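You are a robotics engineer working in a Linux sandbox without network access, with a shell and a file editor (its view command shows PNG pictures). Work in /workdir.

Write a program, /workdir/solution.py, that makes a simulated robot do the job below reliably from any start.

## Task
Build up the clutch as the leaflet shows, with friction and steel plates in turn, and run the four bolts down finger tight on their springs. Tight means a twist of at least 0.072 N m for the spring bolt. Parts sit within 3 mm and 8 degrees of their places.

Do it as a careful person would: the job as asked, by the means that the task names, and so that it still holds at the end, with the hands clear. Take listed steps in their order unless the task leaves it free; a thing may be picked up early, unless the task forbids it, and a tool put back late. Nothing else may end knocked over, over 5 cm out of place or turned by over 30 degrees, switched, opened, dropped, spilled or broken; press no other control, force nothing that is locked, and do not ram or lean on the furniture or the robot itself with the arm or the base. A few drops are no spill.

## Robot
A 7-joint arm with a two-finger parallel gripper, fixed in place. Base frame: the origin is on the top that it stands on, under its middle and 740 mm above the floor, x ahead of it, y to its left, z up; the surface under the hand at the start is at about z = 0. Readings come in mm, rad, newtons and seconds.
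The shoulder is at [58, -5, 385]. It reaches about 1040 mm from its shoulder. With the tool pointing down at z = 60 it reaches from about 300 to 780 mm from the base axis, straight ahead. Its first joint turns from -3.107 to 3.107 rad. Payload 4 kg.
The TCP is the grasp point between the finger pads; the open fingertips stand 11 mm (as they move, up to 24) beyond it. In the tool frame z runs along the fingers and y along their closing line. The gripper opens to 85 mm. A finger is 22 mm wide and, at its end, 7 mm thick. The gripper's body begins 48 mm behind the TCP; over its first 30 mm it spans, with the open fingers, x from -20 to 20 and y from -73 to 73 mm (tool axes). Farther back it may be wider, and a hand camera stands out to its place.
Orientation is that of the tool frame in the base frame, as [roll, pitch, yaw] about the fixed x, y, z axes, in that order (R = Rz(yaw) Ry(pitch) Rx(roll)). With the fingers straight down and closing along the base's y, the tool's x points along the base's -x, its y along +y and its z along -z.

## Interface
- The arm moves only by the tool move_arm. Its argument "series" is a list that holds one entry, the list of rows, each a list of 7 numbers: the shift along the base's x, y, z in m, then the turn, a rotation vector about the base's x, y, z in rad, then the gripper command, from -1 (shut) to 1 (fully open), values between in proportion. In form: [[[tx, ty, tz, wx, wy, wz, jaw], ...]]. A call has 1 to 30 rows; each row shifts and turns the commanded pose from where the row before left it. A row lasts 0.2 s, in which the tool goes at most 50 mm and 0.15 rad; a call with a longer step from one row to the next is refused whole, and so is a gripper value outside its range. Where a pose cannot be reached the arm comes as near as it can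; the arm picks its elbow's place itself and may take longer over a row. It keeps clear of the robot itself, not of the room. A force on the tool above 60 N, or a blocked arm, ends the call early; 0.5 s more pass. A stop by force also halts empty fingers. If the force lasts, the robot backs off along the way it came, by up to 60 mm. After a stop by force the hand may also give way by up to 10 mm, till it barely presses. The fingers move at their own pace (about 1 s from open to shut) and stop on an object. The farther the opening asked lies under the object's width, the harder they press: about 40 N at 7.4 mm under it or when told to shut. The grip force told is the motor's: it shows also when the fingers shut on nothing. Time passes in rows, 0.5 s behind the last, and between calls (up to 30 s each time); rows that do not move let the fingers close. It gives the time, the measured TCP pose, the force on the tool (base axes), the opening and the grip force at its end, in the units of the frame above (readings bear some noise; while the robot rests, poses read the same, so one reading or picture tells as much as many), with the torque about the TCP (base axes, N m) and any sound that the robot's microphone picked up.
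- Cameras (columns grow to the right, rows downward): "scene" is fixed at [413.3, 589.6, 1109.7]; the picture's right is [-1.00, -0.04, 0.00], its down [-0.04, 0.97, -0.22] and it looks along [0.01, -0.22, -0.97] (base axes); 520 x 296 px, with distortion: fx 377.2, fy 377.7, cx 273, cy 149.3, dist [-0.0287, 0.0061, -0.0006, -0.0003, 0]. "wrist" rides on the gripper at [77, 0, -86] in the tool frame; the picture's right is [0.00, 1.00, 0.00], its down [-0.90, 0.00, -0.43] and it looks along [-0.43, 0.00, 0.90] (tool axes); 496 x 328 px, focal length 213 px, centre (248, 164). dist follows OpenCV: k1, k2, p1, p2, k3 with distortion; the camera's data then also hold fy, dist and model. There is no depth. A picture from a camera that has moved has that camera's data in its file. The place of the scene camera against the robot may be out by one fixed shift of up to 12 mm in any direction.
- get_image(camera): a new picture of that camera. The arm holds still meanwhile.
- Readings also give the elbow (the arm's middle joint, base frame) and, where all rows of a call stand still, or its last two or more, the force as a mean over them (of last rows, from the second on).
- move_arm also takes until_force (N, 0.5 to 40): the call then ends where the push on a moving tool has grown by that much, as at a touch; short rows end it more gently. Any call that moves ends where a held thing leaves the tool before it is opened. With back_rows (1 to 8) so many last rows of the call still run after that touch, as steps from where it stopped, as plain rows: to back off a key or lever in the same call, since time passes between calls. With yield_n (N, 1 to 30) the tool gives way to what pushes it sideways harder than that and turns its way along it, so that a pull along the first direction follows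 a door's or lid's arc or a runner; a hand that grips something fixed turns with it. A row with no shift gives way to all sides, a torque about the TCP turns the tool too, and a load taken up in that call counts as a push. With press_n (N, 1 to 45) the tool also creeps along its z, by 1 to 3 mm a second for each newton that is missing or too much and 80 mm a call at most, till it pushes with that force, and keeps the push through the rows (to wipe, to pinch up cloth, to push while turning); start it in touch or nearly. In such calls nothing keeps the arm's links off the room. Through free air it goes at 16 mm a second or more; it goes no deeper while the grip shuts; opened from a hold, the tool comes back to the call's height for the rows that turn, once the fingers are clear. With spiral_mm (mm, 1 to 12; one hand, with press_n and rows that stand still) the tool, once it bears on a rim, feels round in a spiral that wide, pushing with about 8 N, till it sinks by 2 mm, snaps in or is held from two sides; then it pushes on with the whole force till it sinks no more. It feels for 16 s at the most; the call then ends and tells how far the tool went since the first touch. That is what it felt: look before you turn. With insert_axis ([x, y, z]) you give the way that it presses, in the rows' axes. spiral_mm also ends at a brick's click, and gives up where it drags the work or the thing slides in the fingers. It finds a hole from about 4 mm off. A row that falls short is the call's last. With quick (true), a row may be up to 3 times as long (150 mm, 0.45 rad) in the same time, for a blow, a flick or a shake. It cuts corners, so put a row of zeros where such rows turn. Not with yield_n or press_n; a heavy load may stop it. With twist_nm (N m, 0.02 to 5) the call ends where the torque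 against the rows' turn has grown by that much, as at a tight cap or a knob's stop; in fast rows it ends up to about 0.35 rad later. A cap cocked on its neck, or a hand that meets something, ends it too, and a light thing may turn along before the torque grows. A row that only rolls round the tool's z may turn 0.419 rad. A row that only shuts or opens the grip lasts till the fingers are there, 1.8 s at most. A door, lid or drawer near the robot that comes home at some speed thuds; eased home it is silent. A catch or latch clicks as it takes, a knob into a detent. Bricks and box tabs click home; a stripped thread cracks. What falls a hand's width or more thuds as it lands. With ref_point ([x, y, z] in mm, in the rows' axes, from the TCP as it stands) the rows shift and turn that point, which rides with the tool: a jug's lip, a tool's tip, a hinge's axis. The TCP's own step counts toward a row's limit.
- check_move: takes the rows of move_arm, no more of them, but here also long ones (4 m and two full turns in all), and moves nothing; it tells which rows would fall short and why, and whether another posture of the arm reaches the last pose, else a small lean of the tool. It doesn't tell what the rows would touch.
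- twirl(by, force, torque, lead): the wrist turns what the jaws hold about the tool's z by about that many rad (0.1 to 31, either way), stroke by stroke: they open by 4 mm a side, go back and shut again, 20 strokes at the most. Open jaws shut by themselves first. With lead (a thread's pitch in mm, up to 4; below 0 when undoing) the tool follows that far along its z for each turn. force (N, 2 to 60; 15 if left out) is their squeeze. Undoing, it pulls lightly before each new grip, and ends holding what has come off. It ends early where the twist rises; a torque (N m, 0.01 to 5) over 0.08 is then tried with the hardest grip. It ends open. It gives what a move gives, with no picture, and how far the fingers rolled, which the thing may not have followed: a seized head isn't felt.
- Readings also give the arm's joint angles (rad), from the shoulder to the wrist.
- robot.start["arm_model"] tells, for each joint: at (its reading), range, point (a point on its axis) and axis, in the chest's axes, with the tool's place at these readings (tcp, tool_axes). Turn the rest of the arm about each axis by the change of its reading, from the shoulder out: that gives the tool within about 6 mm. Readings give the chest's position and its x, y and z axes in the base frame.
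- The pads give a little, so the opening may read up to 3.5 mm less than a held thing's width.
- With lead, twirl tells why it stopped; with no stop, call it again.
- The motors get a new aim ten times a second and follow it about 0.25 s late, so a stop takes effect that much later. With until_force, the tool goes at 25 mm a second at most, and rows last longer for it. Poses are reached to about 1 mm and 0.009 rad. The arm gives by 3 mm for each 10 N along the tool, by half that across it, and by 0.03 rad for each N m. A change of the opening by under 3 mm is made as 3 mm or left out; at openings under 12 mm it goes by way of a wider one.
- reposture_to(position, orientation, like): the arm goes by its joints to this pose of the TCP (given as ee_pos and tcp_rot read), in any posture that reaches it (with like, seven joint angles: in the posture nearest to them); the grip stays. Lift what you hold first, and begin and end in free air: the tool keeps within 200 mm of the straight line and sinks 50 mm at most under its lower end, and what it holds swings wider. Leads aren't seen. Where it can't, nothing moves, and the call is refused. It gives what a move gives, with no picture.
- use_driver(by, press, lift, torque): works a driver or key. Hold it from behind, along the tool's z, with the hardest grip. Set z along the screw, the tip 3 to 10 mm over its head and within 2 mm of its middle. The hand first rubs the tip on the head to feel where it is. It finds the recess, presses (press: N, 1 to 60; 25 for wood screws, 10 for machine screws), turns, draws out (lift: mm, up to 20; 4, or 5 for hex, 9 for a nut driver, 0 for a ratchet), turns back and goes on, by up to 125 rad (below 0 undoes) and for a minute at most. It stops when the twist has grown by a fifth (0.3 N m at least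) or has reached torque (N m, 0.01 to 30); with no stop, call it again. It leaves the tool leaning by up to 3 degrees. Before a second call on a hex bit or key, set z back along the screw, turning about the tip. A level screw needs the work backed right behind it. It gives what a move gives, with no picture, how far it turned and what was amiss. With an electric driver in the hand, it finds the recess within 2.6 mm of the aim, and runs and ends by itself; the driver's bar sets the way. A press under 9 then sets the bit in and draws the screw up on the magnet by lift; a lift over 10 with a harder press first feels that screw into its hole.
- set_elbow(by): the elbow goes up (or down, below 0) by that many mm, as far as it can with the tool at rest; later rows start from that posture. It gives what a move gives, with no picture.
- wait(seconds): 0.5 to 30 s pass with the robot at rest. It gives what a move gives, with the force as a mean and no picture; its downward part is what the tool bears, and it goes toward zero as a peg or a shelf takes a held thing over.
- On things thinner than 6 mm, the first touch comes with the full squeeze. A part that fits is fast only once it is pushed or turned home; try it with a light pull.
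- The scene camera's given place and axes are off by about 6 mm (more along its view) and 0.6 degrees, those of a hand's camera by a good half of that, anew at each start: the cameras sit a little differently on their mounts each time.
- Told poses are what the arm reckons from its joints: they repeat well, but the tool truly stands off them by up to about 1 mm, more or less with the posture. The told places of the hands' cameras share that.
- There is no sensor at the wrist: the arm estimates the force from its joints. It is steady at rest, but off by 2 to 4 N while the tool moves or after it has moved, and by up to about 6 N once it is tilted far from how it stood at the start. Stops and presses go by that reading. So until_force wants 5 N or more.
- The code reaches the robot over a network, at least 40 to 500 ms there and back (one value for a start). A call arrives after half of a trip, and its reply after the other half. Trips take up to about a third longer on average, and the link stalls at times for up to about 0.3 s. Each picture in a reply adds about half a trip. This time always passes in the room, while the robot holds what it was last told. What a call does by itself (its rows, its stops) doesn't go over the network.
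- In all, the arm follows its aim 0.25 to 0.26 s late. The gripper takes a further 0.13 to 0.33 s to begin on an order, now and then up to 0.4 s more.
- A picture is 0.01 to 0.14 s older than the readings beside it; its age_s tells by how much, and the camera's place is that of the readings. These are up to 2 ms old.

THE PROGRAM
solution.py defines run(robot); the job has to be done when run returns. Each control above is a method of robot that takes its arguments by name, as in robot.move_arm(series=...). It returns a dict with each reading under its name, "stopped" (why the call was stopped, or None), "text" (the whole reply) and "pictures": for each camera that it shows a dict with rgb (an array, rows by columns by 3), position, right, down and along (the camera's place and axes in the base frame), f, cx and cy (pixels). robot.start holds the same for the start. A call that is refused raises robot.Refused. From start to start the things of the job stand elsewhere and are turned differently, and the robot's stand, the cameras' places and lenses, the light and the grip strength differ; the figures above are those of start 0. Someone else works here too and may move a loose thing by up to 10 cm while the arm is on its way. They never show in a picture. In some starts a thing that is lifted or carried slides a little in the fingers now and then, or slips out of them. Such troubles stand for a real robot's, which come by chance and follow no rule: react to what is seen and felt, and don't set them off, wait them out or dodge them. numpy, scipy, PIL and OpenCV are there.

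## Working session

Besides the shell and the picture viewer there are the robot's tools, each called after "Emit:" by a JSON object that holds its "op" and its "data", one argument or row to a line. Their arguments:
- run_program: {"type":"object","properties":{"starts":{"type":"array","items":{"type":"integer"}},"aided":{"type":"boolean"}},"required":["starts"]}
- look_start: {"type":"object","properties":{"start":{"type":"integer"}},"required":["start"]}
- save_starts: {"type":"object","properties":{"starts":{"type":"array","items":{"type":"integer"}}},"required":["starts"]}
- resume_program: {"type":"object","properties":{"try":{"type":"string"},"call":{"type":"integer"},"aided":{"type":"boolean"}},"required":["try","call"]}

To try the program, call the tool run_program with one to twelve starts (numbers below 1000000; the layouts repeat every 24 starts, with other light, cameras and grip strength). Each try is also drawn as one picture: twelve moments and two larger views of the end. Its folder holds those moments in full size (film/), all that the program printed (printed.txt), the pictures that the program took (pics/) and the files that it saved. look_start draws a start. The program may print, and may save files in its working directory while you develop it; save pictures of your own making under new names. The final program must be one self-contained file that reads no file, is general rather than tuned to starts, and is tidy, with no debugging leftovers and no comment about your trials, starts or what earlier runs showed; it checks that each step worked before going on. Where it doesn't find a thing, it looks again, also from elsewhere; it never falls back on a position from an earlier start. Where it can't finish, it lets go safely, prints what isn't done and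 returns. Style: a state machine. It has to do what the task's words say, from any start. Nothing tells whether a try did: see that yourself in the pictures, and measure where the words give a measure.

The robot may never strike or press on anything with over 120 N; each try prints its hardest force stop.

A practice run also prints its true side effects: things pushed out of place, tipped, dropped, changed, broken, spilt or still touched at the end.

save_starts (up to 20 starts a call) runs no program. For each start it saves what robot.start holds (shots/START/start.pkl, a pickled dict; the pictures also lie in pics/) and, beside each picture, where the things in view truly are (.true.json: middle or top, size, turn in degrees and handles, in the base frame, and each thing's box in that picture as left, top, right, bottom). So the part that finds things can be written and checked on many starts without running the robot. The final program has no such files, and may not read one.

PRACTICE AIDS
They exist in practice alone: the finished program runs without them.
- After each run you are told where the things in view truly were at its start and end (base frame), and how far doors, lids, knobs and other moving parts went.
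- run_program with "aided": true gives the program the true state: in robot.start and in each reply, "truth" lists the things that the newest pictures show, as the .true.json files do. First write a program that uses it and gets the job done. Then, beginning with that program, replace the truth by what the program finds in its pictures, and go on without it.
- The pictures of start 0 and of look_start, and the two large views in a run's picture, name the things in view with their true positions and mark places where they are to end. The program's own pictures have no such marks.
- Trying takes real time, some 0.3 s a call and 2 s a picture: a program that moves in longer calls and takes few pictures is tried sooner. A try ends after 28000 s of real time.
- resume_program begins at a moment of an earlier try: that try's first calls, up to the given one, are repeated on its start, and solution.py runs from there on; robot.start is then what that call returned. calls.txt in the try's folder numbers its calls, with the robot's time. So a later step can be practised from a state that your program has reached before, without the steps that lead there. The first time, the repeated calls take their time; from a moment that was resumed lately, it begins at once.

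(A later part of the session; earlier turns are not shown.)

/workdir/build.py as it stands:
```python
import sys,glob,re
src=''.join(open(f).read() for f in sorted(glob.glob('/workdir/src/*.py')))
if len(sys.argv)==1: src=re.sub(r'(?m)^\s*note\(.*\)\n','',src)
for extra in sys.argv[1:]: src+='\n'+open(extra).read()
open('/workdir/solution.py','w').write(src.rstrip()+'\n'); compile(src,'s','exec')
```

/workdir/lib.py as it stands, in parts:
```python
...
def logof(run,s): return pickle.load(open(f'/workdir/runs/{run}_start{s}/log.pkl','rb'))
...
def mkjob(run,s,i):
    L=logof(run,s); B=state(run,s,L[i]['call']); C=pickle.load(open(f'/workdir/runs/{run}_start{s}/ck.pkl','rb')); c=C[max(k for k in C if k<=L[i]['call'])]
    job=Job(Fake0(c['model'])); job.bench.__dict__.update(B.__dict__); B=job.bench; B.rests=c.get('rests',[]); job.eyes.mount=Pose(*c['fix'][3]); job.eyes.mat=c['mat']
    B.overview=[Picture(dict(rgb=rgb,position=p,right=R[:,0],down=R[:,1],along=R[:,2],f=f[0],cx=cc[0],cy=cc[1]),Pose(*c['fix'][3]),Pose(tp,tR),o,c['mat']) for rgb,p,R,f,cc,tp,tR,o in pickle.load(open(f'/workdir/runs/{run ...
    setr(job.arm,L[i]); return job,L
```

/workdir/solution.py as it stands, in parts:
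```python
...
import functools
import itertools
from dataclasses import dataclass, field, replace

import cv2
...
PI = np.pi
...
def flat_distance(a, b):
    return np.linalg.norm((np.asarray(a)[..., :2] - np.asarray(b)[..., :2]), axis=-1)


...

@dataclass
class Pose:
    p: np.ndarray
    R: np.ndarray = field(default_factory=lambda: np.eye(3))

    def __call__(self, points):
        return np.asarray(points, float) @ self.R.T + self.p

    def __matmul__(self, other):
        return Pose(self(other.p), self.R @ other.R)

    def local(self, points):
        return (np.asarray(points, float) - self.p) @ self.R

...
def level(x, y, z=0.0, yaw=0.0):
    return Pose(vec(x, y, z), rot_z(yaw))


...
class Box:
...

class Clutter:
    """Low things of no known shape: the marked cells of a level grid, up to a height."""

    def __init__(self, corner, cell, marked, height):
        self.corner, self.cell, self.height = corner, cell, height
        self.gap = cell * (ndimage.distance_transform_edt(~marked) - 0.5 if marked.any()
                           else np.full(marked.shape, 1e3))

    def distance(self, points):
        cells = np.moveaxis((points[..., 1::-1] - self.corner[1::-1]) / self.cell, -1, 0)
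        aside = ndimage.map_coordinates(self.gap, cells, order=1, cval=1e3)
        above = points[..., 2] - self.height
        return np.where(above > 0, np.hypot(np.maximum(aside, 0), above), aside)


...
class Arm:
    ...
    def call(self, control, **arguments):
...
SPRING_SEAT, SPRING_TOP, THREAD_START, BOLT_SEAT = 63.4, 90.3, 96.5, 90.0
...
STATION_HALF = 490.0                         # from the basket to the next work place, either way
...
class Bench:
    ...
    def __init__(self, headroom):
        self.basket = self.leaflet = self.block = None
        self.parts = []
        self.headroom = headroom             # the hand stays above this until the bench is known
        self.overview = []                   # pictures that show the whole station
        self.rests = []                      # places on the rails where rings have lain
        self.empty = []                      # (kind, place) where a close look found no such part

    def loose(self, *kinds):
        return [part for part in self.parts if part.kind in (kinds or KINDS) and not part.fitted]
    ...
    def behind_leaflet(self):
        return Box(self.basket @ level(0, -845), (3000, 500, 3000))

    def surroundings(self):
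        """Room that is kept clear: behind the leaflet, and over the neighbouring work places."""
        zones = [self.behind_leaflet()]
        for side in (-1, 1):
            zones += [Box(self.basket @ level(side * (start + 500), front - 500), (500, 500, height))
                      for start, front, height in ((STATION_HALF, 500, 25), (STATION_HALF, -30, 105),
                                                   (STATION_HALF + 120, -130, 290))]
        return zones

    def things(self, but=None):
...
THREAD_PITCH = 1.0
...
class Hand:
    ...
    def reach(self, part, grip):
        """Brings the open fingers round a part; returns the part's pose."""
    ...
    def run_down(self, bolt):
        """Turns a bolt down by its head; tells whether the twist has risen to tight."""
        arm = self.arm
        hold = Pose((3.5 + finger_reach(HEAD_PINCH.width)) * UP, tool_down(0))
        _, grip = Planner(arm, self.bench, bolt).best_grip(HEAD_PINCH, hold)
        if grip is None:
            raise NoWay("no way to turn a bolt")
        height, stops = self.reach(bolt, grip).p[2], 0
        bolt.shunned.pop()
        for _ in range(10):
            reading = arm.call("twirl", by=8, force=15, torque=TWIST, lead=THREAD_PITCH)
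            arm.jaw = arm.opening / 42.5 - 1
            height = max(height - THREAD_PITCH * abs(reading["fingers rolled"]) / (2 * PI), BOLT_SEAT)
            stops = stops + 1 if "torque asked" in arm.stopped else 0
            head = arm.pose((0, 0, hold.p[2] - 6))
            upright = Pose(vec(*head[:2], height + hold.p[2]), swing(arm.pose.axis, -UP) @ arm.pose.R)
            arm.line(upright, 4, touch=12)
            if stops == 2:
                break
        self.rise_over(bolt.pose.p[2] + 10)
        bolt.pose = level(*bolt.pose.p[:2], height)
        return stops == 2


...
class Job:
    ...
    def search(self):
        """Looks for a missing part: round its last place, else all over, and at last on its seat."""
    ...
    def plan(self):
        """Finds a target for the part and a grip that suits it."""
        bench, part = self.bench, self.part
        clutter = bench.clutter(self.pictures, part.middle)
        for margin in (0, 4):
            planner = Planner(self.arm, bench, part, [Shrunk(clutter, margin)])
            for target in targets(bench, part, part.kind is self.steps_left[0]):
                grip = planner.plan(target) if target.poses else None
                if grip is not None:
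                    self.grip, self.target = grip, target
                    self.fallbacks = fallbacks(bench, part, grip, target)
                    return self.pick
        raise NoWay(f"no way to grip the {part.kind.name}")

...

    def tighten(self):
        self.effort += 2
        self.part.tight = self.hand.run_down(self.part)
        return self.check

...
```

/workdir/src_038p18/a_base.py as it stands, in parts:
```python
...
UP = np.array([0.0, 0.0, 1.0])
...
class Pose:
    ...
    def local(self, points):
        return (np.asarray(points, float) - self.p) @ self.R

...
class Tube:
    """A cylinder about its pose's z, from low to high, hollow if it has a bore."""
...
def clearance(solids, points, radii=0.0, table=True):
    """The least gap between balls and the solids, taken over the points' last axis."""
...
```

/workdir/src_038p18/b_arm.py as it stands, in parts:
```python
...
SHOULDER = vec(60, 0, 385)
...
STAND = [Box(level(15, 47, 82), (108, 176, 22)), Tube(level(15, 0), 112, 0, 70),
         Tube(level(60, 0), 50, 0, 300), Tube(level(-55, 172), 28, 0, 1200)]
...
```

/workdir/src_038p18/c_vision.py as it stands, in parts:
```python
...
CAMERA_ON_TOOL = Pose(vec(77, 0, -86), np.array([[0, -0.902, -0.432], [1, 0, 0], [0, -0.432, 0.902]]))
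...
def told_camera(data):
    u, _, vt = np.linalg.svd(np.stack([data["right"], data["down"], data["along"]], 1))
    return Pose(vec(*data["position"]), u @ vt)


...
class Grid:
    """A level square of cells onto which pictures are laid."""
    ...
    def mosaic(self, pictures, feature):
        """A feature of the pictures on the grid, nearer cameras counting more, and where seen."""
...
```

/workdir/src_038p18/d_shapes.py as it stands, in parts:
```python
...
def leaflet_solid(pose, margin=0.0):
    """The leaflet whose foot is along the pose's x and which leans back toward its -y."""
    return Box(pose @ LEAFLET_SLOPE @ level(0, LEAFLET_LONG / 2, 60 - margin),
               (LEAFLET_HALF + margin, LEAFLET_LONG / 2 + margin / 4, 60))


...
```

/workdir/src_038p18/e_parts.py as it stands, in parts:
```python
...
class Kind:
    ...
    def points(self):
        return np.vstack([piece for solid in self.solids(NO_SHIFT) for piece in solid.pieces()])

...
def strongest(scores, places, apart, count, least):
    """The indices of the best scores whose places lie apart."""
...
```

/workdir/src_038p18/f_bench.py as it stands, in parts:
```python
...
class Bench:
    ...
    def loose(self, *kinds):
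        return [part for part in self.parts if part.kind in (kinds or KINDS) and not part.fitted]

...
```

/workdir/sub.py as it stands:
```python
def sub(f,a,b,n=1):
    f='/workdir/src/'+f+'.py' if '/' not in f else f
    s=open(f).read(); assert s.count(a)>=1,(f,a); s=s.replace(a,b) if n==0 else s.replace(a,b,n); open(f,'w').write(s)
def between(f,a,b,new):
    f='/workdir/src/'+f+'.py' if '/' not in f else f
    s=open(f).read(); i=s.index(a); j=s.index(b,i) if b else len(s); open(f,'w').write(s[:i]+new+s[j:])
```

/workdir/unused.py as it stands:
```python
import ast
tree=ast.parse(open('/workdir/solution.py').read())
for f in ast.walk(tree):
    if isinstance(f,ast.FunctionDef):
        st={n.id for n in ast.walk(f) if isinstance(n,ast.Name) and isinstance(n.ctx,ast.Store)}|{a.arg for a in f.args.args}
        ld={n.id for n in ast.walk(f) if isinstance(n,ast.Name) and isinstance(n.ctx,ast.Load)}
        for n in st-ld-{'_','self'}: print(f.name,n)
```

View /workdir/runs/039_start242/film.png

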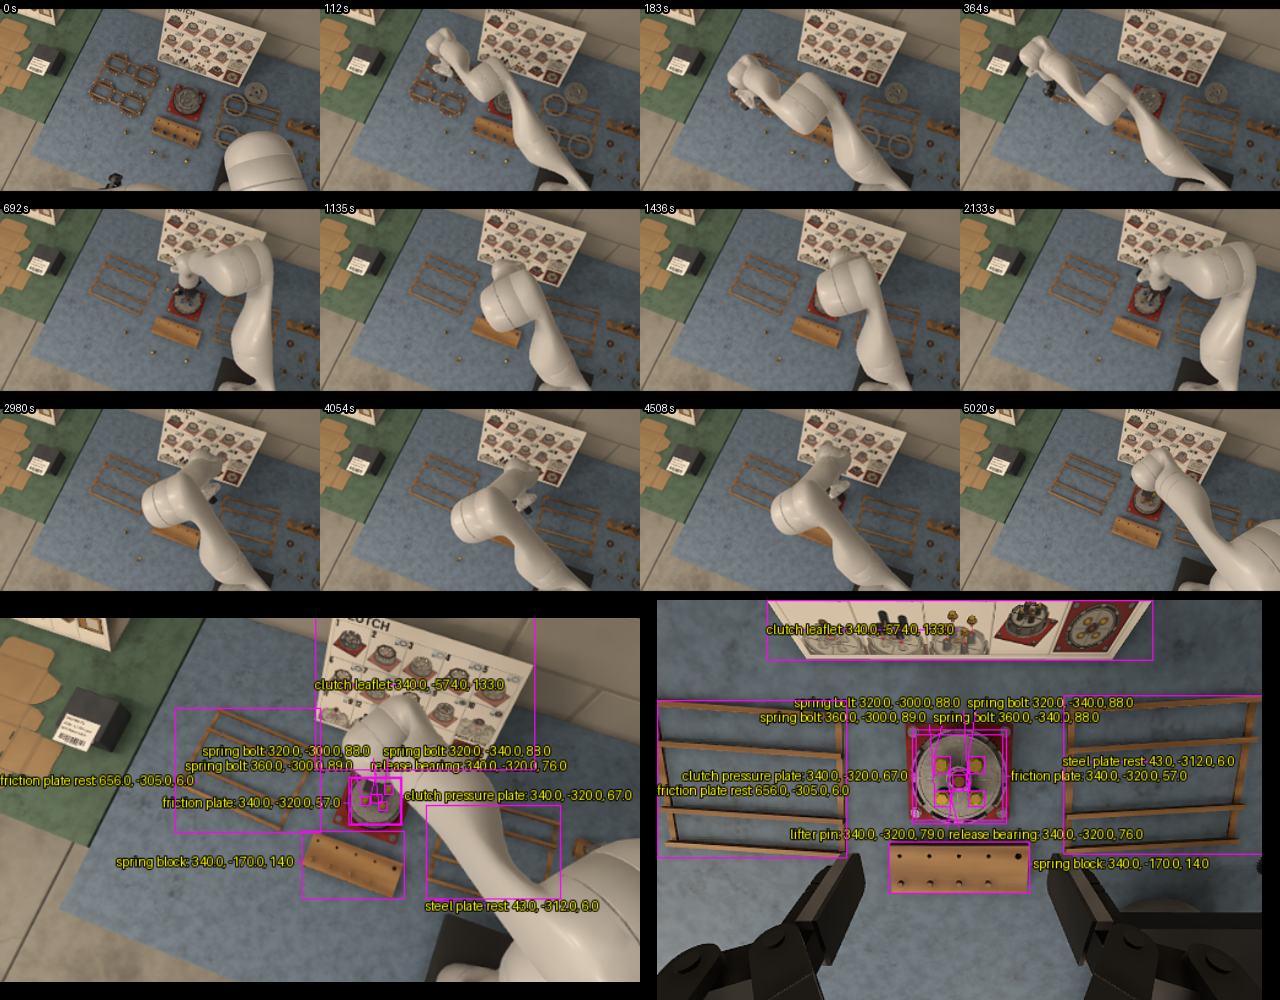

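View /workdir/runs/039_start247/film.png

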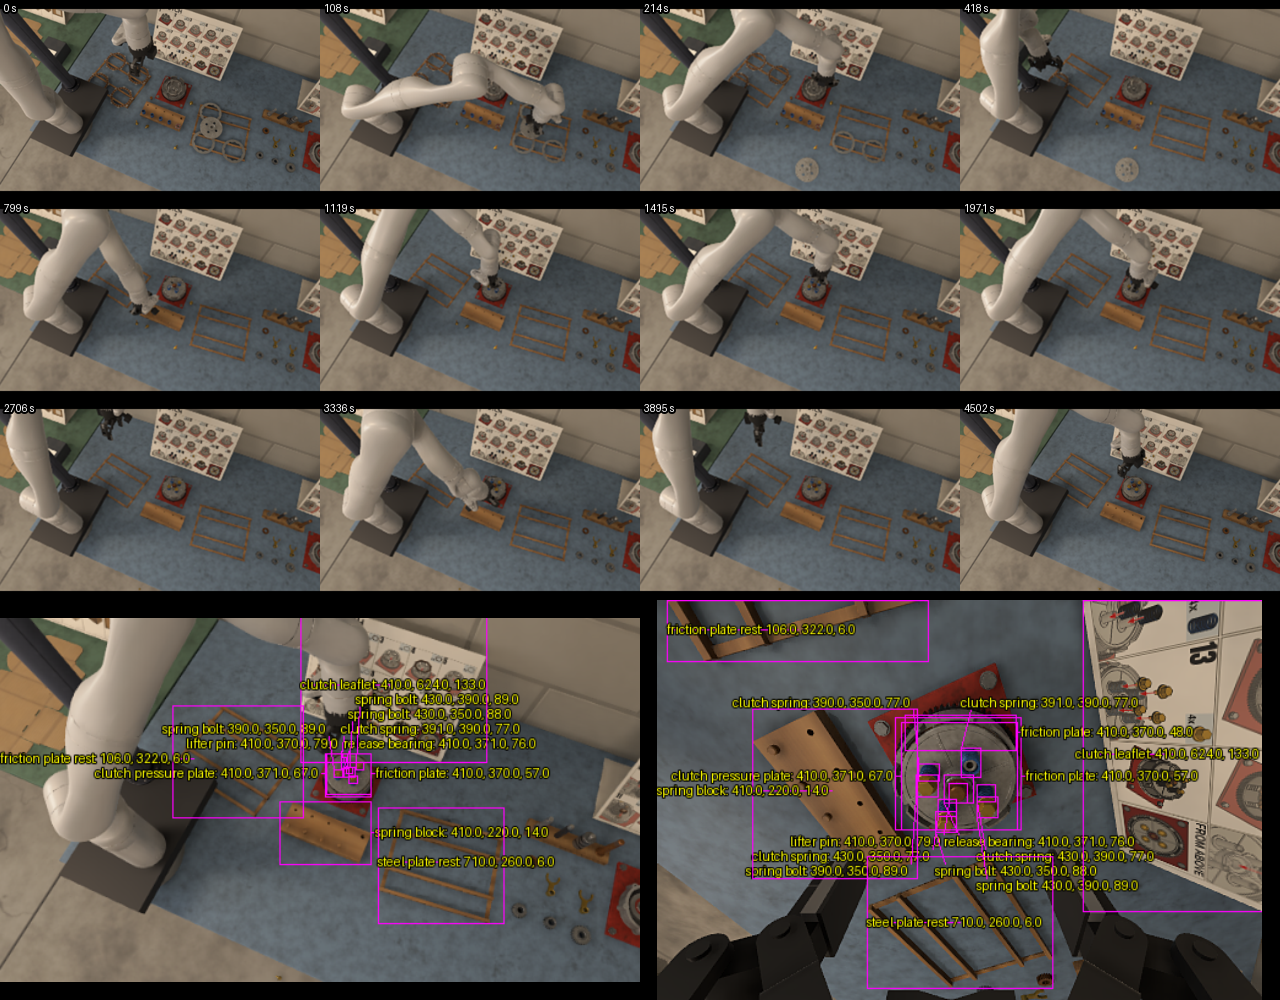

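```bash
cd /workdir && cat runs/03[0-8]_start*/printed.txt runs/02[3-9]_start*/printed.txt 2>/dev/null | grep -a twirl | sed -E 's/.*\] [-0-9.]+ [0-9.]+//' | sed -E 's/[0-9.]+/N/g' | sort | uniq -c | sort -rn | head; grep -a twirl runs/038_start1004/printed.txt | head -14 | cut -c1-220; sed -n '700,850p' runs/039_start242/calls.txt | grep twirl | awk '{printf "%s:%s ", $1, $2-p; p=$2}'; echo; for d in runs/039_start* runs/031_start* runs/038_start*; do echo -n "${d##*start}:$(grep -c twirl $d/calls.txt) "; done; cat devbase.py | head -40
```

```text
    713  
    355  the twist at the wrist rose to the torque asked for
     40  it turns too hard, or the strokes slip, at about N N m
#604/140 1081s twirl 7.99 [0.8 -0.1 6.4] 0.18 18.90 
#606/140 1116s twirl 7.99 [0.4 -0.0 4.9] 0.18 18.90 
#608/140 1161s twirl 7.99 [0.8 -0.3 4.2] 0.41 18.90 
#610/140 1197s twirl 7.99 [0.7 0.2 2.4] 0.67 18.90 
#612/140 1248s twirl 4.40 [0.4 -0.1 0.9] 0.72 18.90 the twist at the wrist rose to the torque asked for
#614/140 1261s twirl 0.04 [0.5 -0.3 1.9] 0.02 18.90 the twist at the wrist rose to the torque asked for
#752/173 1556s twirl 7.99 [0.8 0.7 5.7] 0.11 18.90 
#754/173 1601s twirl 7.99 [0.4 0.4 5.1] 0.78 18.90 
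#756/173 1636s twirl 7.99 [1.0 0.6 4.5] 0.29 18.90 
#758/173 1680s twirl 7.99 [0.4 0.5 2.3] 0.71 18.90 
#760/173 1722s twirl 5.43 [0.9 -0.2 0.8] 0.52 18.90 the twist at the wrist rose to the torque asked for
#762/173 1735s twirl 0.04 [0.5 0.1 1.7] 0.27 18.90 the twist at the wrist rose to the torque asked for
#849/193 1937s twirl 7.99 [0.5 0.4 7.6] 0.09 18.90 
#851/193 1973s twirl 7.99 [0.8 0.4 5.5] 0.57 18.90 
706:1357.4 708:34.6 710:44.4 712:34.6 714:40.6 716:16.3 718:63.5 720:76.5 722:48.9 724:40.1 738:90.3 740:68.6 742:62.4 744:86 746:69 748:63.4 750:62.8 752:61.2 754:48.7 756:13.1 769:50.9 771:36.3 773:65.2 775:39.8 777:39.9 779:12.8 781:47.3 783:66.7 785:12.6 787:47.6 800:50 802:51.8 804:77.1 806:59.9 808:56.8 810:64.2 812:13.2 814:37.5 816:50.4 818:44.8 833:78.4 835:62.5 837:68.2 839:75.9 841:66.2 843:57.1 845:30.9 847:73.8 
240:25 241:26 242:73 243:25 244:25 245:24 246:25 247:19 248:26 249:25 250:25 251:0 252:26 253:0 254:26 255:25 256:24 257:29 258:24 259:26 260:26 261:25 262:24 263:26 1002:0 1004:24 1012:25 1016:25 1031:25 1035:25 1044:25 1050:24 1083:26 1096:25 1116:24 253:26 import pickle, time as _time, sys, os, traceback
LOG=[]; TAG=['']; CALLS=[0]; ARM=[None]
np.set_printoptions(suppress=True,linewidth=220,precision=3)
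def _f(v):
    if isinstance(v,np.ndarray):
        v=v.ravel()
        if len(v)==6: return '[%.1f %.1f %.1f | %.1f %.1f %.1f]'%(*v[:3],*np.degrees(v[3:]))
        return '['+' '.join('%.1f'%x for x in v)+']'
    if isinstance(v,(float,np.floating)): return '%.2f'%v
    return str(v)
def note(*a): print('#%d/%d %.0fs'%(CALLS[0],len(LOG)-1,ARM[0].reading['time'] if ARM[0] else 0),*[_f(v) for v in a])
_snap=Eyes.snap; LAST=[None]
def snap(self):
    p=_snap(self); r=LAST[0]; data=r["pictures"]["wrist"]
    LOG.append(dict(data={k:v for k,v in data.items() if k!='rgb'},tool=(p.tool.p,p.tool.R),opening=self.arm.opening,mount=(self.mount.p,self.mount.R),mat=self.mat,truth=r.get('truth'),q=self.arm.joints,time=self.arm.reading['time'],tag=TAG[0],call=CALLS[0]))
    return p
Eyes.snap=snap
class Proxy:
    def __init__(s,r): s._r=r; s.start=r.start; s.Refused=r.Refused
    def __getattr__(s,n):
        f=getattr(s._r,n)
        def g(**k):
            CALLS[0]+=1; LAST[0]=f(**k); return LAST[0]
        return g
def run(robot):
    try: body(Proxy(robot))
    except Exception: print(traceback.format_exc())
    pickle.dump(LOG,open('log.pkl','wb'))
    print('\n'*40+' '*3000)
def pr(arm,tag=''):
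    r=arm.reading; note(tag,r['ee_pos'],r['tcp_rot'],'w',r['grip_width'],r['grasp_force'],'F',r['contact_force'],'M',r['moment'],(r['stopped'] or '')[:90],{k:v for k,v in r.items() if k not in ('stopped','text','time','ee_pos','tcp_rot','contact_force','moment','grip_width','grasp_force','joint angles','elbow',"joints allow a turn about the tool's z of",'chest position','chest axes','truth','pictures') and not k.startswith('stopped') and not k.startswith('hardest')} or '')
def tr(name,b,near=None,d=70,src=None):
    out=[t for t in (src or LOG[-1]).get('truth') or [] if name in t['name'] and (near is None or flat_distance(t['centre'],near)<d)]
    for t in out: print('      T',t['name'],_f(b.local(t['centre'])),'yaw %.0f'%wrap(t['yaw']-np.degrees(b.yaw),360),'tilt',t['tilt'])
    return out
_call=Arm.call
def call(self,control,**k):
    try: return _call(self,control,**k)
    except NoWay as e:
        if control=='reposture_to': print('#%d REFUSED'%CALLS[0],np.round(self.joints,2).tolist(),np.round(k['like'],2).tolist(),self.pose.p.round().tolist(),np.round(k['position']).tolist(),self.load is not None,str(e)[25:70])
```

```bash
cd /workdir && python - <<'EOF'
import glob,cv2,numpy as np
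D='runs/039_start242/pics/'
fs=sorted(glob.glob(D+'*_wrist.png'),key=lambda f:int(f.split('/')[-1].split('_')[0]))
print(len(fs),[f.split('/')[-1][:4] for f in fs[-5:]])
L=open('runs/039_start242/calls.txt').read().splitlines()
g=[int(l.split()[0]) for l in L if 'get_image' in l]
print(len(g))
# wrist pictures after the start one follow the get_image calls but the first (scene)
m=dict(zip(g[1:],fs[1:]))
sel=[c for c in m if 580<c<612 or 695<c<770 or 845<c<860]
print(sel)
ims=[]
for c in sel[:16]:
    im=cv2.imread(m[c])[40:260,130:370]; im=cv2.resize(im,None,fx=1.5,fy=1.5,interpolation=cv2.INTER_CUBIC); cv2.putText(im,str(c),(3,14),0,.5,(0,255,255),1); ims.append(im)
while len(ims)%4: ims.append(ims[0]*0)
cv2.imwrite('v/a.png',np.vstack([np.hstack(ims[k:k+4]) for k in range(0,len(ims),4)]))
EOF
```

```text
240 ['1215', '1217', '1219', '1221', '1223']
240
[585, 587, 590, 611, 698, 700, 703, 729, 731, 734, 761, 763, 766, 852, 854, 856, 858]
```

View /workdir/v/a.png

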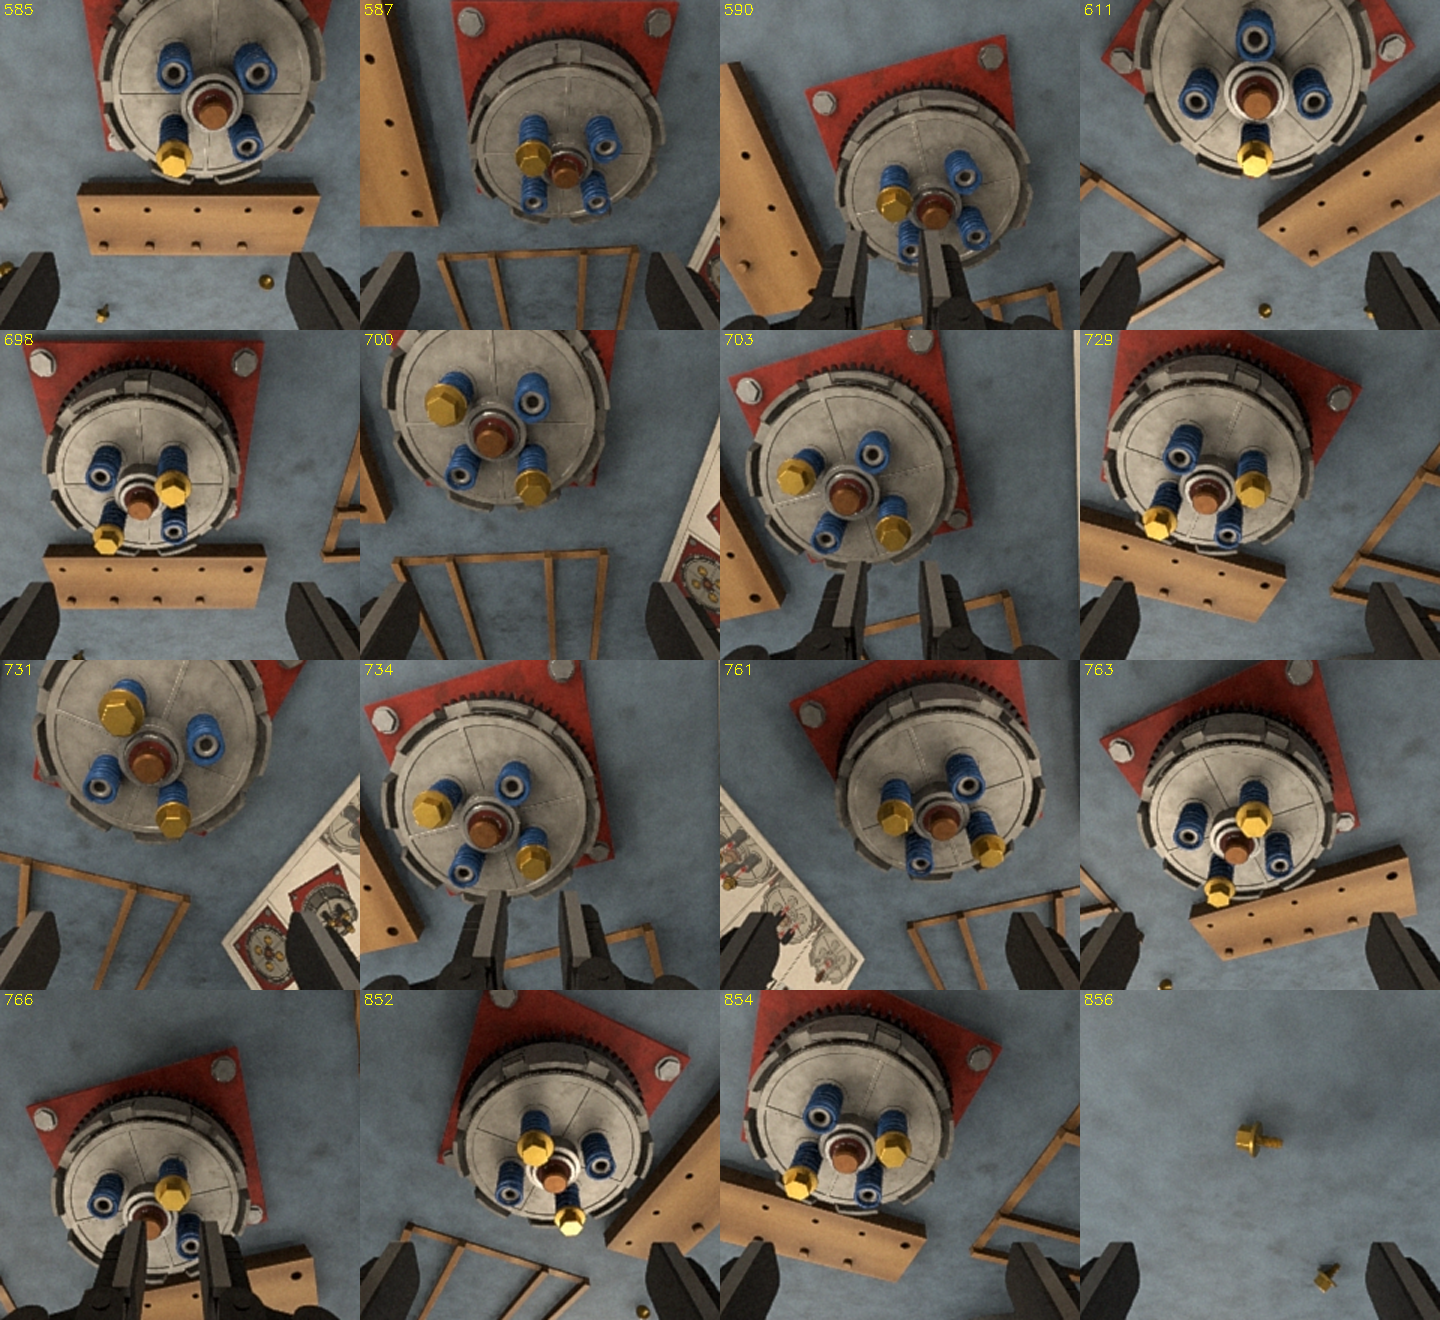

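```bash
cd /workdir && grep -a "strokes slip" runs/0*/printed.txt | sed -E 's/runs\/([0-9]+_start[0-9]+)\/printed.txt/\1/' | sed -E 's/it turns too hard, or the strokes slip,//' | cut -c1-130 | awk -F: '{c[$1]++; if(c[$1]<=3) print}' | head -50; f=$(grep -a -c "strokes slip" runs/02[3-9]*/printed.txt runs/03*/printed.txt | sort -t: -k2 -rn | head -1 | cut -d: -f1); echo $f; grep -a twirl $f | cut -c1-150 | head -60
```

```text
023_start14:#724/175 1593s twirl 3.54 [0.8 -0.3 2.3] 0.29 19.60  at about 0.12 N m
023_start15:#729/169 1753s twirl 3.96 [-0.3 0.4 2.4] 0.23 19.60  at about 0.13 N m
023_start5:#949/197 2379s ladder 0.5 [388.7, 459.1, 118.6] [-3.131, 0.012, 0.396] w 18.40 0.20 F [2.7, 1.4, 1.4] M [0.08, 0.33, -0
023_start5:#951/197 2417s ladder 0.9 [389.0, 459.2, 118.7] [-3.137, 0.002, 0.341] w 19.60 0.10 F [2.2, 0.5, 0.2] M [-0.02, 0.45, -
023_start9:#710/175 1546s twirl 4.07 [0.0 1.0 1.6] 0.03 19.20  at about 0.11 N m
025_start102:#1276/300 2969s twirl 5.24 [-0.3 -0.2 2.2] 0.61 19.70  at about 0.15 N m
026_start122:#753/183 1386s twirl 4.68 [-0.8 -1.1 1.3] 0.60 19.50  at about 0.17 N m
026_start123:#693/163 1631s twirl 3.81 [0.3 -0.3 1.7] 0.11 19.20  at about 0.12 N m
026_start124:#654/152 1551s twirl 4.00 [0.6 -0.6 2.3] 0.15 19.50  at about 0.14 N m
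026_start124:#871/192 2417s twirl 5.22 [0.4 -0.3 2.1] 0.39 19.50  at about 0.17 N m
026_start125:#747/164 1695s twirl 4.26 [-0.2 -0.5 2.8] 0.29 19.10  at about 0.14 N m
026_start127:#756/170 1555s twirl 3.81 [0.2 0.1 2.4] 0.27 19.20  at about 0.14 N m
026_start128:#703/163 1542s twirl 4.05 [-0.2 -0.6 1.4] 0.64 19.20  at about 0.15 N m
026_start130:#775/174 1616s twirl 3.96 [0.3 0.3 1.6] 0.29 19.10  at about 0.15 N m
026_start131:#637/156 1440s twirl 4.68 [-0.3 0.7 1.0] 0.36 19.50  at about 0.14 N m
026_start131:#857/196 2215s twirl 5.24 [-0.2 1.1 1.9] 0.15 19.20  at about 0.17 N m
030_start132:#636/152 1467s twirl 5.03 [-0.6 -0.1 1.5] 0.52 19.20  at about 0.16 N m
030_start133:#657/152 1389s twirl 4.33 [-0.2 0.7 1.8] 0.56 19.20  at about 0.13 N m
030_start134:#639/152 1338s twirl 4.10 [-0.2 -0.8 2.3] 0.09 19.20  at about 0.13 N m
030_start135:#562/136 1163s twirl 4.24 [0.4 0.1 2.1] 0.52 19.20  at about 0.17 N m
030_start135:#697/160 1598s twirl 4.42 [-0.4 0.6 1.6] 0.65 18.50  at about 0.15 N m
030_start136:#738/177 1694s twirl 4.68 [1.0 0.4 0.9] 0.29 18.40  at about 0.16 N m
030_start140:#738/156 1465s twirl 3.91 [-0.1 -0.3 1.8] 0.51 19.20  at about 0.11 N m
030_start141:#739/173 1683s twirl 3.81 [0.5 0.1 2.3] 0.45 19.20  at about 0.14 N m
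030_start145:#628/147 1356s twirl 4.01 [-0.8 0.3 1.7] 0.30 18.80  at about 0.17 N m
030_start145:#779/171 1871s twirl 4.36 [-0.6 0.7 2.5] 0.34 18.80  at about 0.16 N m
030_start149:#682/156 1471s twirl 3.81 [-0.1 -0.7 1.6] 0.43 19.30  at about 0.12 N m
030_start149:#906/197 2222s twirl 4.71 [-0.5 -0.5 1.9] 0.43 19.30  at about 0.12 N m
030_start150:#664/152 1681s twirl 4.78 [0.4 0.8 2.0] 0.21 19.70  at about 0.17 N m
030_start150:#875/192 2514s twirl 5.06 [0.8 0.1 2.0] 0.25 19.70  at about 0.12 N m
030_start151:#841/181 1634s twirl 3.96 [0.1 -0.3 2.3] 0.52 19.20  at about 0.13 N m
030_start151:#997/209 2079s twirl 5.06 [0.2 -0.6 1.0] 0.41 19.20  at about 0.14 N m
038_start1012:#663/152 1604s twirl 4.50 [0.1 0.0 2.2] 0.62 19.20  at about 0.15 N m
038_start1016:#659/159 1526s twirl 4.26 [-0.1 -0.2 2.3] 0.24 19.20  at about 0.15 N m
038_start1031:#688/170 1473s twirl 3.49 [0.3 -0.4 1.8] 0.42 19.60  at about 0.11 N m
038_start1035:#688/160 1568s twirl 4.26 [-0.0 0.3 1.4] 0.47 19.20  at about 0.14 N m
038_start1044:#675/164 1450s twirl 4.24 [0.3 0.2 2.5] 0.09 18.80  at about 0.14 N m
038_start1083:#675/157 1407s twirl 4.26 [-0.4 0.6 1.5] 0.35 19.00  at about 0.16 N m
038_start1083:#810/181 1829s twirl 5.24 [-0.3 0.7 0.9] 0.36 18.40  at about 0.16 N m
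038_start1096:#741/172 1676s twirl 4.42 [0.2 -0.4 2.1] 0.45 19.10  at about 0.17 N m
038_start253:#739/175 1618s twirl 4.33 [-0.2 0.8 1.3] 0.35 19.10  at about 0.14 N m
038_start253:#933/211 2358s twirl 5.58 [0.5 0.8 0.5] 0.30 18.50  at about 0.16 N m
runs/038_start253/printed.txt
#558/143 977s twirl 7.99 [-0.2 0.3 6.7] 0.52 20.80 
#560/143 1012s twirl 7.99 [0.1 -0.1 6.0] 0.27 18.80 
#562/143 1055s twirl 7.99 [0.1 0.4 3.3] 0.64 18.80 
#564/143 1090s twirl 7.99 [0.3 0.6 3.1] 0.18 18.80 
#566/143 1129s twirl 4.89 [0.8 0.3 2.6] 0.52 18.80 the twist at the wrist rose to the torque asked for
#568/143 1141s twirl 0.04 [0.9 0.2 1.6] 0.09 18.80 the twist at the wrist rose to the torque asked for
#731/175 1463s twirl 7.99 [-0.0 0.4 6.5] 0.61 18.80 
#733/175 1498s twirl 7.99 [0.6 0.6 5.5] 0.40 18.80 
#735/175 1543s twirl 7.99 [0.1 0.6 3.8] 0.49 18.80 
#737/175 1578s twirl 7.99 [0.4 0.7 3.1] 0.19 18.80 
#739/175 1618s twirl 4.33 [-0.2 0.8 1.3] 0.35 19.10 it turns too hard, or the strokes slip, at about 0.14 N m
#741/175 1635s twirl 1.06 [0.1 0.2 1.9] 0.25 20.80 the twist at the wrist rose to the torque asked for
#743/175 1656s twirl 0.04 [-0.0 0.3 1.8] 0.45 18.80 the twist at the wrist rose to the torque asked for
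#840/195 1862s twirl 7.99 [0.3 0.3 6.6] 0.21 18.80 
#842/195 1897s twirl 7.99 [0.6 0.7 5.3] 0.81 18.80 
#844/195 1942s twirl 7.99 [0.3 0.5 4.1] 0.39 18.80 
#846/195 1976s twirl 7.99 [-0.0 0.0 3.2] 0.42 18.80 
#848/195 2016s twirl 5.97 [-0.0 0.6 1.8] 0.51 18.80 the twist at the wrist rose to the torque asked for
#850/195 2029s twirl 0.04 [0.2 0.4 1.5] 0.12 18.80 the twist at the wrist rose to the torque asked for
#925/211 2203s twirl 7.99 [0.1 0.4 6.4] 0.15 20.80 
#927/211 2238s twirl 7.99 [-0.3 0.7 4.2] 0.35 18.80 
#929/211 2282s twirl 7.99 [-0.4 0.8 5.0] 0.72 18.80 
#931/211 2317s twirl 7.99 [-0.0 0.5 2.5] 0.15 18.80 
#933/211 2358s twirl 5.58 [0.5 0.8 0.5] 0.30 18.50 it turns too hard, or the strokes slip, at about 0.16 N m
#935/211 2382s twirl 0.56 [0.2 0.7 0.5] 0.23 20.80 the twist at the wrist rose to the torque asked for
#937/211 2395s twirl 0.04 [0.2 1.1 1.6] 0.29 18.80 the twist at the wrist rose to the torque asked for
```

```bash
cd /workdir && cp -r src src_039 && cat > p20.py <<'EOF'
from sub import *
sub('a_base', "import itertools\n", "import itertools\nimport re\n")
sub('a_base', '''class Clutter:
''', '''@dataclass
class Pierced:
    """A solid with an upright round shaft cut out of it."""
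    solid: object
    place: np.ndarray
    radius: float

    def distance(self, points):
        return np.maximum(self.solid.distance(points), self.radius - flat_distance(points, self.place))


class Clutter:
''')
sub('f_bench', '''        self.empty = []                      # (kind, place) where a close look found no such part
''', '''        self.empty = []                      # (kind, place) where a close look found no such part
        self.clearing = np.zeros(3), 0.0     # the place and radius of the room over the part to be taken
''')
sub('f_bench', '''        zones = [self.behind_leaflet()]
        for side in (-1, 1):
            zones += [Box(self.basket @ level(side * (start + 500), front - 500), (500, 500, height))
                      for start, front, height in ((STATION_HALF, 500, 25), (STATION_HALF, -30, 105),
                                                   (STATION_HALF + 120, -130, 290))]
        return zones
''', '''        zones = [Box(self.basket @ level(side * (start + 500), front - 500), (500, 500, height))
                 for start, front, height in ((STATION_HALF, 500, 25), (STATION_HALF, -30, 105),
                                              (STATION_HALF + 120, -130, 290)) for side in (-1, 1)]
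        return [self.behind_leaflet()] + [Pierced(zone, *self.clearing) for zone in zones]
''')
sub('j_job', '''        clutter = bench.clutter(self.pictures, part.middle)
''', '''        bench.clearing = part.middle, max(part.kind.radius + 15, 40)
        clutter = bench.clutter(self.pictures, part.middle)
''')
sub('i_hand', '''        """Turns a bolt down by its head; tells whether the twist has risen to tight."""
''', '''        """Turns a bolt down by its head; tells whether the twist has risen to tight.

        That takes four points: two for each stop at the twist asked for, and one for each time that
        the fingers slip at a twist that is still ample, or after such a stop roll on past the thread's end.
        """
''')
sub('i_hand', "        height, stops = self.reach(bolt, grip).p[2], 0\n", "        height, points = self.reach(bolt, grip).p[2], 0\n")
sub('i_hand', 'reading = arm.call("twirl", by=8, force=15', 'reading = arm.call("twirl", by=3 if points else 8, force=15')
sub('i_hand', '''            height = max(height - THREAD_PITCH * abs(reading["fingers rolled"]) / (2 * PI), BOLT_SEAT)
            stops = stops + 1 if "torque asked" in arm.stopped else 0
''', '''            slip = re.search(r"at about ([\\d.]+) N m", arm.stopped)
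            if "torque asked" in arm.stopped:
                points += 2
            elif (float(slip[1]) > AMPLE_TWIST if slip else points and height == BOLT_SEAT):
                points += 1
            height = max(height - THREAD_PITCH * abs(reading["fingers rolled"]) / (2 * PI), BOLT_SEAT)
''')
sub('i_hand', "            if stops == 2:\n", "            if points >= 4:\n")
sub('i_hand', "        return stops == 2\n", "        return points >= 4\n")
sub('i_hand', '''asked for


class Hand''', '''asked for
AMPLE_TWIST = 0.1


class Hand''')
sub('j_job', '''    def tighten(self):
        self.effort += 2
''', '''    def tighten(self):
        self.effort += 5
''')
EOF
python p20.py && python build.py && python undefined.py | grep -v "unused local"; python unused.py; awk 'length>110' solution.py; cat mock.py; sed -n '/def run_down/,/return points/p' solution.py
```

```text
# kinematic mock of the robot: tests the flow of the states and the planner on the parts seen at a start
import sys
exec(open('lib.py').read())
VERB=len(sys.argv)>3
def note(*a): pass
class Fake:
    class Refused(Exception): pass
    def __init__(s,st): s.start=st; s.r={k:v for k,v in st.items() if k!='pictures'}; s.r['stopped']=None; s.w=0; s.n=0
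    def setpose(s,P,like=None):
        q=s.job.arm.refine(vec(*(like if like is not None else s.r['joint angles'])),P); s.n+=1
        s.r=dict(s.r,ee_pos=P.p.tolist(),tcp_rot=Rotation.from_matrix(P.R).as_euler('xyz').tolist(),stopped=None); s.r['joint angles']=q.tolist(); return s.r
    def reposture_to(s,position,orientation,like): return s.setpose(Pose(vec(*position),Rotation.from_euler('xyz',orientation).as_matrix()),like)
    def move_arm(s,series,**k):
        P=s.job.arm.pose; assert len(series[0])<=30
        for r in series[0]: P=P.nudged(vec(*r[:6])*[1e3,1e3,1e3,1,1,1]); assert np.linalg.norm(r[:3])<.0501 and np.linalg.norm(r[3:6])<.15
        if k.get('until_force')==14: s.r=dict(s.r,stopped='force'); return s.r
        s.setpose(P); w=42.5*(r[6]+1); s.r['grip_width']=w if w>1 else s.job.grip.pinch.width; return s.r
    def check_move(s,**k): return {}
    def twirl(s,**k): s.w+=1; s.r=dict(s.r,stopped='torque asked' if s.w%7 in (6,0) else None,grip_width=20); s.r['fingers rolled']=8; return s.r
run_,s=sys.argv[1],int(sys.argv[2])
B,out=close(s,run_); B.take_stock(B.overview)
for kind,c,Q,t in out:
    if B.loose(kind): part=min(B.loose(kind),key=lambda p:flat_distance(p.middle,c)); B.measure(part,Q)
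r=Fake(start(s)); job=r.job=Job(r); job.bench.__dict__.update(B.__dict__); B=job.bench
Eyes.snap=lambda self:B.overview[0]; Eyes.drift=lambda *a:NO_SHIFT
def refit(kind,pics,pose,*a): return pose,.9
def measure(self,part,pics): part.measured=True; return True
Bench.measure=measure; Bench.find_on_seat=lambda self,part,p:part.pose; Bench.clutter=lambda self,p,place,f=Bench.clutter:f(self,B.overview,place)
_plan=Job.plan
def plan(self):
    t0=time.time(); n=_plan(self); g=self.grip; print(self.part.kind.name[:3],round(np.degrees(self.part.pose.tilt)),'>',self.target.name[:3],'l%.0f'%np.degrees(lean_of(g.start.R@g.hold.R)),'%.0fs'%(time.time()-t0) if time.time()-t0>3 else '',end='| '); return n
Job.plan=plan
job.run(job.choose); print('calls',r.n)
    def run_down(self, bolt):
        """Turns a bolt down by its head; tells whether the twist has risen to tight.

        That takes four points: two for each stop at the twist asked for, and one for each time that
        the fingers slip at a twist that is still ample, or after such a stop roll on past the thread's end.
        """
        arm = self.arm
        hold = Pose((3.5 + finger_reach(HEAD_PINCH.width)) * UP, tool_down(0))
        _, grip = Planner(arm, self.bench, bolt).best_grip(HEAD_PINCH, hold)
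        if grip is None:
            raise NoWay("no way to turn a bolt")
        height, points = self.reach(bolt, grip).p[2], 0
        bolt.shunned.pop()
        for _ in range(10):
            reading = arm.call("twirl", by=3 if points else 8, force=15, torque=TWIST, lead=THREAD_PITCH)
            arm.jaw = arm.opening / 42.5 - 1
            slip = re.search(r"at about ([\d.]+) N m", arm.stopped)
            if "torque asked" in arm.stopped:
                points += 2
            elif (float(slip[1]) > AMPLE_TWIST if slip else points and height == BOLT_SEAT):
                points += 1
            height = max(height - THREAD_PITCH * abs(reading["fingers rolled"]) / (2 * PI), BOLT_SEAT)
            head = arm.pose((0, 0, hold.p[2] - 6))
            upright = Pose(vec(*head[:2], height + hold.p[2]), swing(arm.pose.axis, -UP) @ arm.pose.R)
            arm.line(upright, 4, touch=12)
            if points >= 4:
                break
        self.rise_over(bolt.pose.p[2] + 10)
        bolt.pose = level(*bolt.pose.p[:2], height)
        return points >= 4
```

```bash
cd /workdir && cat > t57.py <<'EOF'
exec(open('t47.py').read().split("if __name__")[0])
s=247
D=f'runs/039_start{s}/pics/'
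fs=sorted(glob.glob(D+'*_wrist.png'),key=lambda f:int(f.split('/')[-1].split('_')[0]))
L=open(f'runs/039_start{s}/calls.txt').read().splitlines()
g=[int(l.split()[0]) for l in L if 'get_image' in l]
m=dict(zip(g[1:],fs[1:]))
tw=[int(l.split()[0]) for l in L if 'twirl' in l]; print(tw)
b=level(410,370,0,PI)
for c in m:
    if 500<c<760:
        d=json.load(open(m[c][:-4]+'.json')); t=told_camera(d)@CAMERA_ON_TOOL.inverse
        print(c,b.local(t.p).round().astype(int),end='; ')
EOF
python t57.py
```

```text
[564, 566, 568, 570, 572, 574, 672, 674, 676, 678, 680, 682, 684, 820, 822, 824, 826, 828, 830]
501 [-53 352  87]; 503 [  0 149 200]; 506 [-52 340  64]; 512 [-51 339  72]; 517 [-82 127  73]; 529 [-85 127  97]; 531 [-94 123  98]; 534 [-94 127  83]; 541 [-95 126  91]; 544 [ 18  18 157]; 556 [ 23  22 173]; 558 [ 18  24 174]; 561 [ 19  20 161]; 579 [ 23  21 167]; 581 [ 16  24 168]; 583 [ 46 234  88]; 585 [ 46 227  88]; 588 [ 48 226  63]; 594 [ 47 226  71]; 607 [-48 358  86]; 609 [-54 352  87]; 611 [ -1 149 200]; 614 [-55 343  64]; 620 [-56 342  72]; 625 [-82 126  74]; 635 [-86 127  97]; 637 [-93 123  98]; 640 [-94 127  83]; 647 [-94 127  91]; 650 [-21 -21 156]; 664 [-16 -20 173]; 666 [-21 -15 173]; 669 [-21 -20 161]; 689 [-18 -25 168]; 691 [-16 -18 168]; 694 [112 238  82]; 696 [106 232  82]; 700 [101 237  63]; 706 [101 236  71]; 715 [-51 346  90]; 717 [-59 351  90]; 719 [-59 359  90]; 721 [-62 349  90]; 725 [ -2 151 200]; 727 [-40 336 169]; 729 [-71 337 168]; 731 [-71 368 169]; 733 [  1 283  82]; 735 [ -8 285  82]; 738 [ -5 288  62]; 744 [ -5 288  71]; 757 [-47 358  87]; 759 [-53 352  86]; 
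```

```bash
cd /workdir && cat > t58.py <<'EOF'
exec(open('lib.py').read())
import os
def spots(self, radius, near, w):
        grid = Grid(self.basket.p, STATION_HALF, 5.0, 0)
        other, seen = grid.mosaic(self.overview, off_mat)
        bare = np.pad(seen & (other < 0.5), 1)
        top = ndimage.binary_closing(np.pad(bare, 14), np.ones((3, 3)), 14)[14:-14, 14:-14]
        room, inside = (grid.cell * ndimage.distance_transform_edt(m)[1:-1:2, 1:-1:2].ravel() for m in (bare, top))
        places = grid.points[::2, ::2].reshape(-1, 3)
        for part in self.loose():
            room = np.minimum(room, flat_distance(places, part.middle) - part.kind.radius - 5)
        tall = clearance(STAND + [leaflet_solid(self.leaflet), Tube(self.basket, 62, 0, 90)],
                         places[:, None] + 60 * UP, table=False)
        cost = (np.maximum(0, np.abs(flat_distance(places, SHOULDER) - 460) - 60) / 100
                + flat_distance(places, near) / 400 + np.maximum(0, 170 - tall) / 60
                + np.maximum(0, radius + 30 - room) / 40 + w*np.maximum(0, 130 - inside) / 80)
        k=strongest(np.where(room > radius, -cost, -9), places, 70, 4, -8)[:2]
        return places[k],inside[k],room[k],np.uint8(bare*127+top*127)
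done=set(); ims=[]
for d in sorted(glob.glob('runs/0[23]*_start*/ov.pkl'),reverse=True):
    run,s=d.split('/')[1].split('_start'); s=int(s)
    if s%24 in done: continue
    try:
        L=logof(run,s); i=[k for k,l in enumerate(L) if l['call']>480][0]
        job,L=mkjob(run,s,i)
    except Exception as e: continue
    done.add(s%24); B=job.bench; out=''
    for w in (0,1):
        P,ins,room,im=spots(B,34.5,B.basket((0,270,0)),w)
        out+=' | '+' '.join('(%4d,%4d) e%3d r%3d d%3d'%(*B.basket.local(p)[:2],i,r,flat_distance(p,SHOULDER)) for p,i,r in zip(P,ins,room))
    print('%2d'%(s%24),out); ims.append(im)
while len(ims)%6: ims.append(ims[0]*0)
cv2.imwrite('v/a.png',np.vstack([np.hstack(ims[k:k+6]) for k in range(0,len(ims),6)]))
EOF
time python t58.py
```

```text
13  | ( -20, 299) e180 r 65 d421 (  49, 320) e160 r 67 d493 | ( -20, 299) e180 r 65 d421 (  49, 320) e160 r 67 d493
12  | ( 106, 275) e201 r 64 d403 ( 177, 346) e125 r 64 d479 | ( 106, 275) e201 r 64 d403 ( 177, 331) e135 r 62 d477
16  | ( 129, 280) e200 r 65 d469 ( 149, 350) e130 r 65 d480 | ( 129, 280) e200 r 65 d469 ( 149, 350) e130 r 65 d480
 3  | ( 114, 282) e194 r 65 d462 ( 157, 338) e137 r 71 d502 | ( 114, 282) e194 r 65 d462 ( 157, 338) e137 r 71 d502
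18  | (  63, 275) e201 r 60 d514 ( -49, 360) e116 r 64 d400 | (  63, 275) e201 r 60 d514 ( -56, 353) e123 r 63 d392
23  | (  60, 349) e125 r 66 d402 ( 130, 309) e165 r 66 d470 | ( 100, 339) e135 r 66 d441 ( 140, 279) e195 r 65 d481
 8  | ( -86, 282) e190 r 66 d454 (-129, 338) e134 r 70 d495 | ( -86, 282) e190 r 66 d454 (-129, 338) e134 r 70 d495
 4  | (  11, 309) e185 r 67 d399 (  71, 349) e145 r 67 d461 | (  11, 309) e185 r 67 d399 (  71, 349) e145 r 67 d461
20  | ( -99, 280) e200 r 67 d526 ( -19, 280) e200 r 65 d551 | ( -99, 280) e200 r 67 d526 ( -19, 280) e200 r 65 d551
 7  | ( -38, 280) e195 r 65 d399 ( -48, 350) e125 r 90 d399 | ( -38, 280) e195 r 65 d399 ( -78, 340) e135 r 64 d430
 6  | (  30, 279) e200 r 67 d470 (  81, 329) e150 r 61 d520 | (  30, 279) e200 r 67 d470 (  81, 329) e150 r 61 d520
 5  | ( -39, 260) e190 r 59 d404 (  50, 379) e 95 r 64 d495 | ( -39, 260) e190 r 59 d404 (  80, 349) e127 r 61 d522
 1  | (  40, 289) e185 r 64 d480 (  -9, 340) e135 r 64 d437 | (  40, 289) e185 r 64 d480 (  -9, 340) e135 r 64 d437
21  | (  56, 339) e137 r 66 d404 ( 127, 339) e137 r 76 d474 | (  56, 339) e137 r 66 d404 ( 127, 339) e137 r 76 d474
19  | (   0, 282) e194 r 71 d400 (  56, 325) e152 r 74 d454 | (   0, 282) e194 r 71 d400 (  56, 325) e152 r 74 d454
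15  | ( 101, 349) e130 r 65 d392 ( 100, 269) e201 r 55 d392 | ( 101, 349) e130 r 65 d392 ( 100, 269) e201 r 55 d392
14  | ( -32, 304) e173 r 72 d403 ( -96, 269) e208 r 71 d469 | ( -32, 304) e173 r 72 d403 ( -96, 269) e208 r 71 d469
11  | (-109, 270) e203 r 60 d522 (-269, 290) e185 r 65 d476 | (-109, 270) e203 r 60 d522 (-269, 290) e185 r 65 d476
10  | ( 112, 359) e120 r 63 d403 ( 161, 248) e199 r 64 d454 | ( 142, 349) e130 r 69 d432 ( 161, 248) e199 r 64 d454
 9  | (-135, 332) e145 r 67 d401 (-184, 282) e165 r 66 d453 | (-135, 332) e145 r 67 d401 (-184, 282) e165 r 66 d453
 2  | ( 117, 330) e145 r 65 d400 ( 187, 311) e165 r 71 d470 | ( 117, 330) e145 r 65 d400 ( 187, 311) e165 r 71 d470
 0  | (-238, 311) e165 r 65 d547 (-158, 310) e165 r 62 d566 | (-238, 311) e165 r 65 d547 (-158, 310) e165 r 62 d566
22  | (-134, 346) e127 r 64 d402 (-198, 311) e135 r 69 d466 | (-134, 346) e127 r 64 d402 (-198, 311) e135 r 69 d466
17  | ( 131, 269) e207 r 68 d472 (  62, 399) e 80 r 66 d410 | ( 131, 269) e207 r 68 d472 ( 141, 339) e140 r 68 d481
real	0m11.435s
user	0m10.417s
sys	0m0.818s
```

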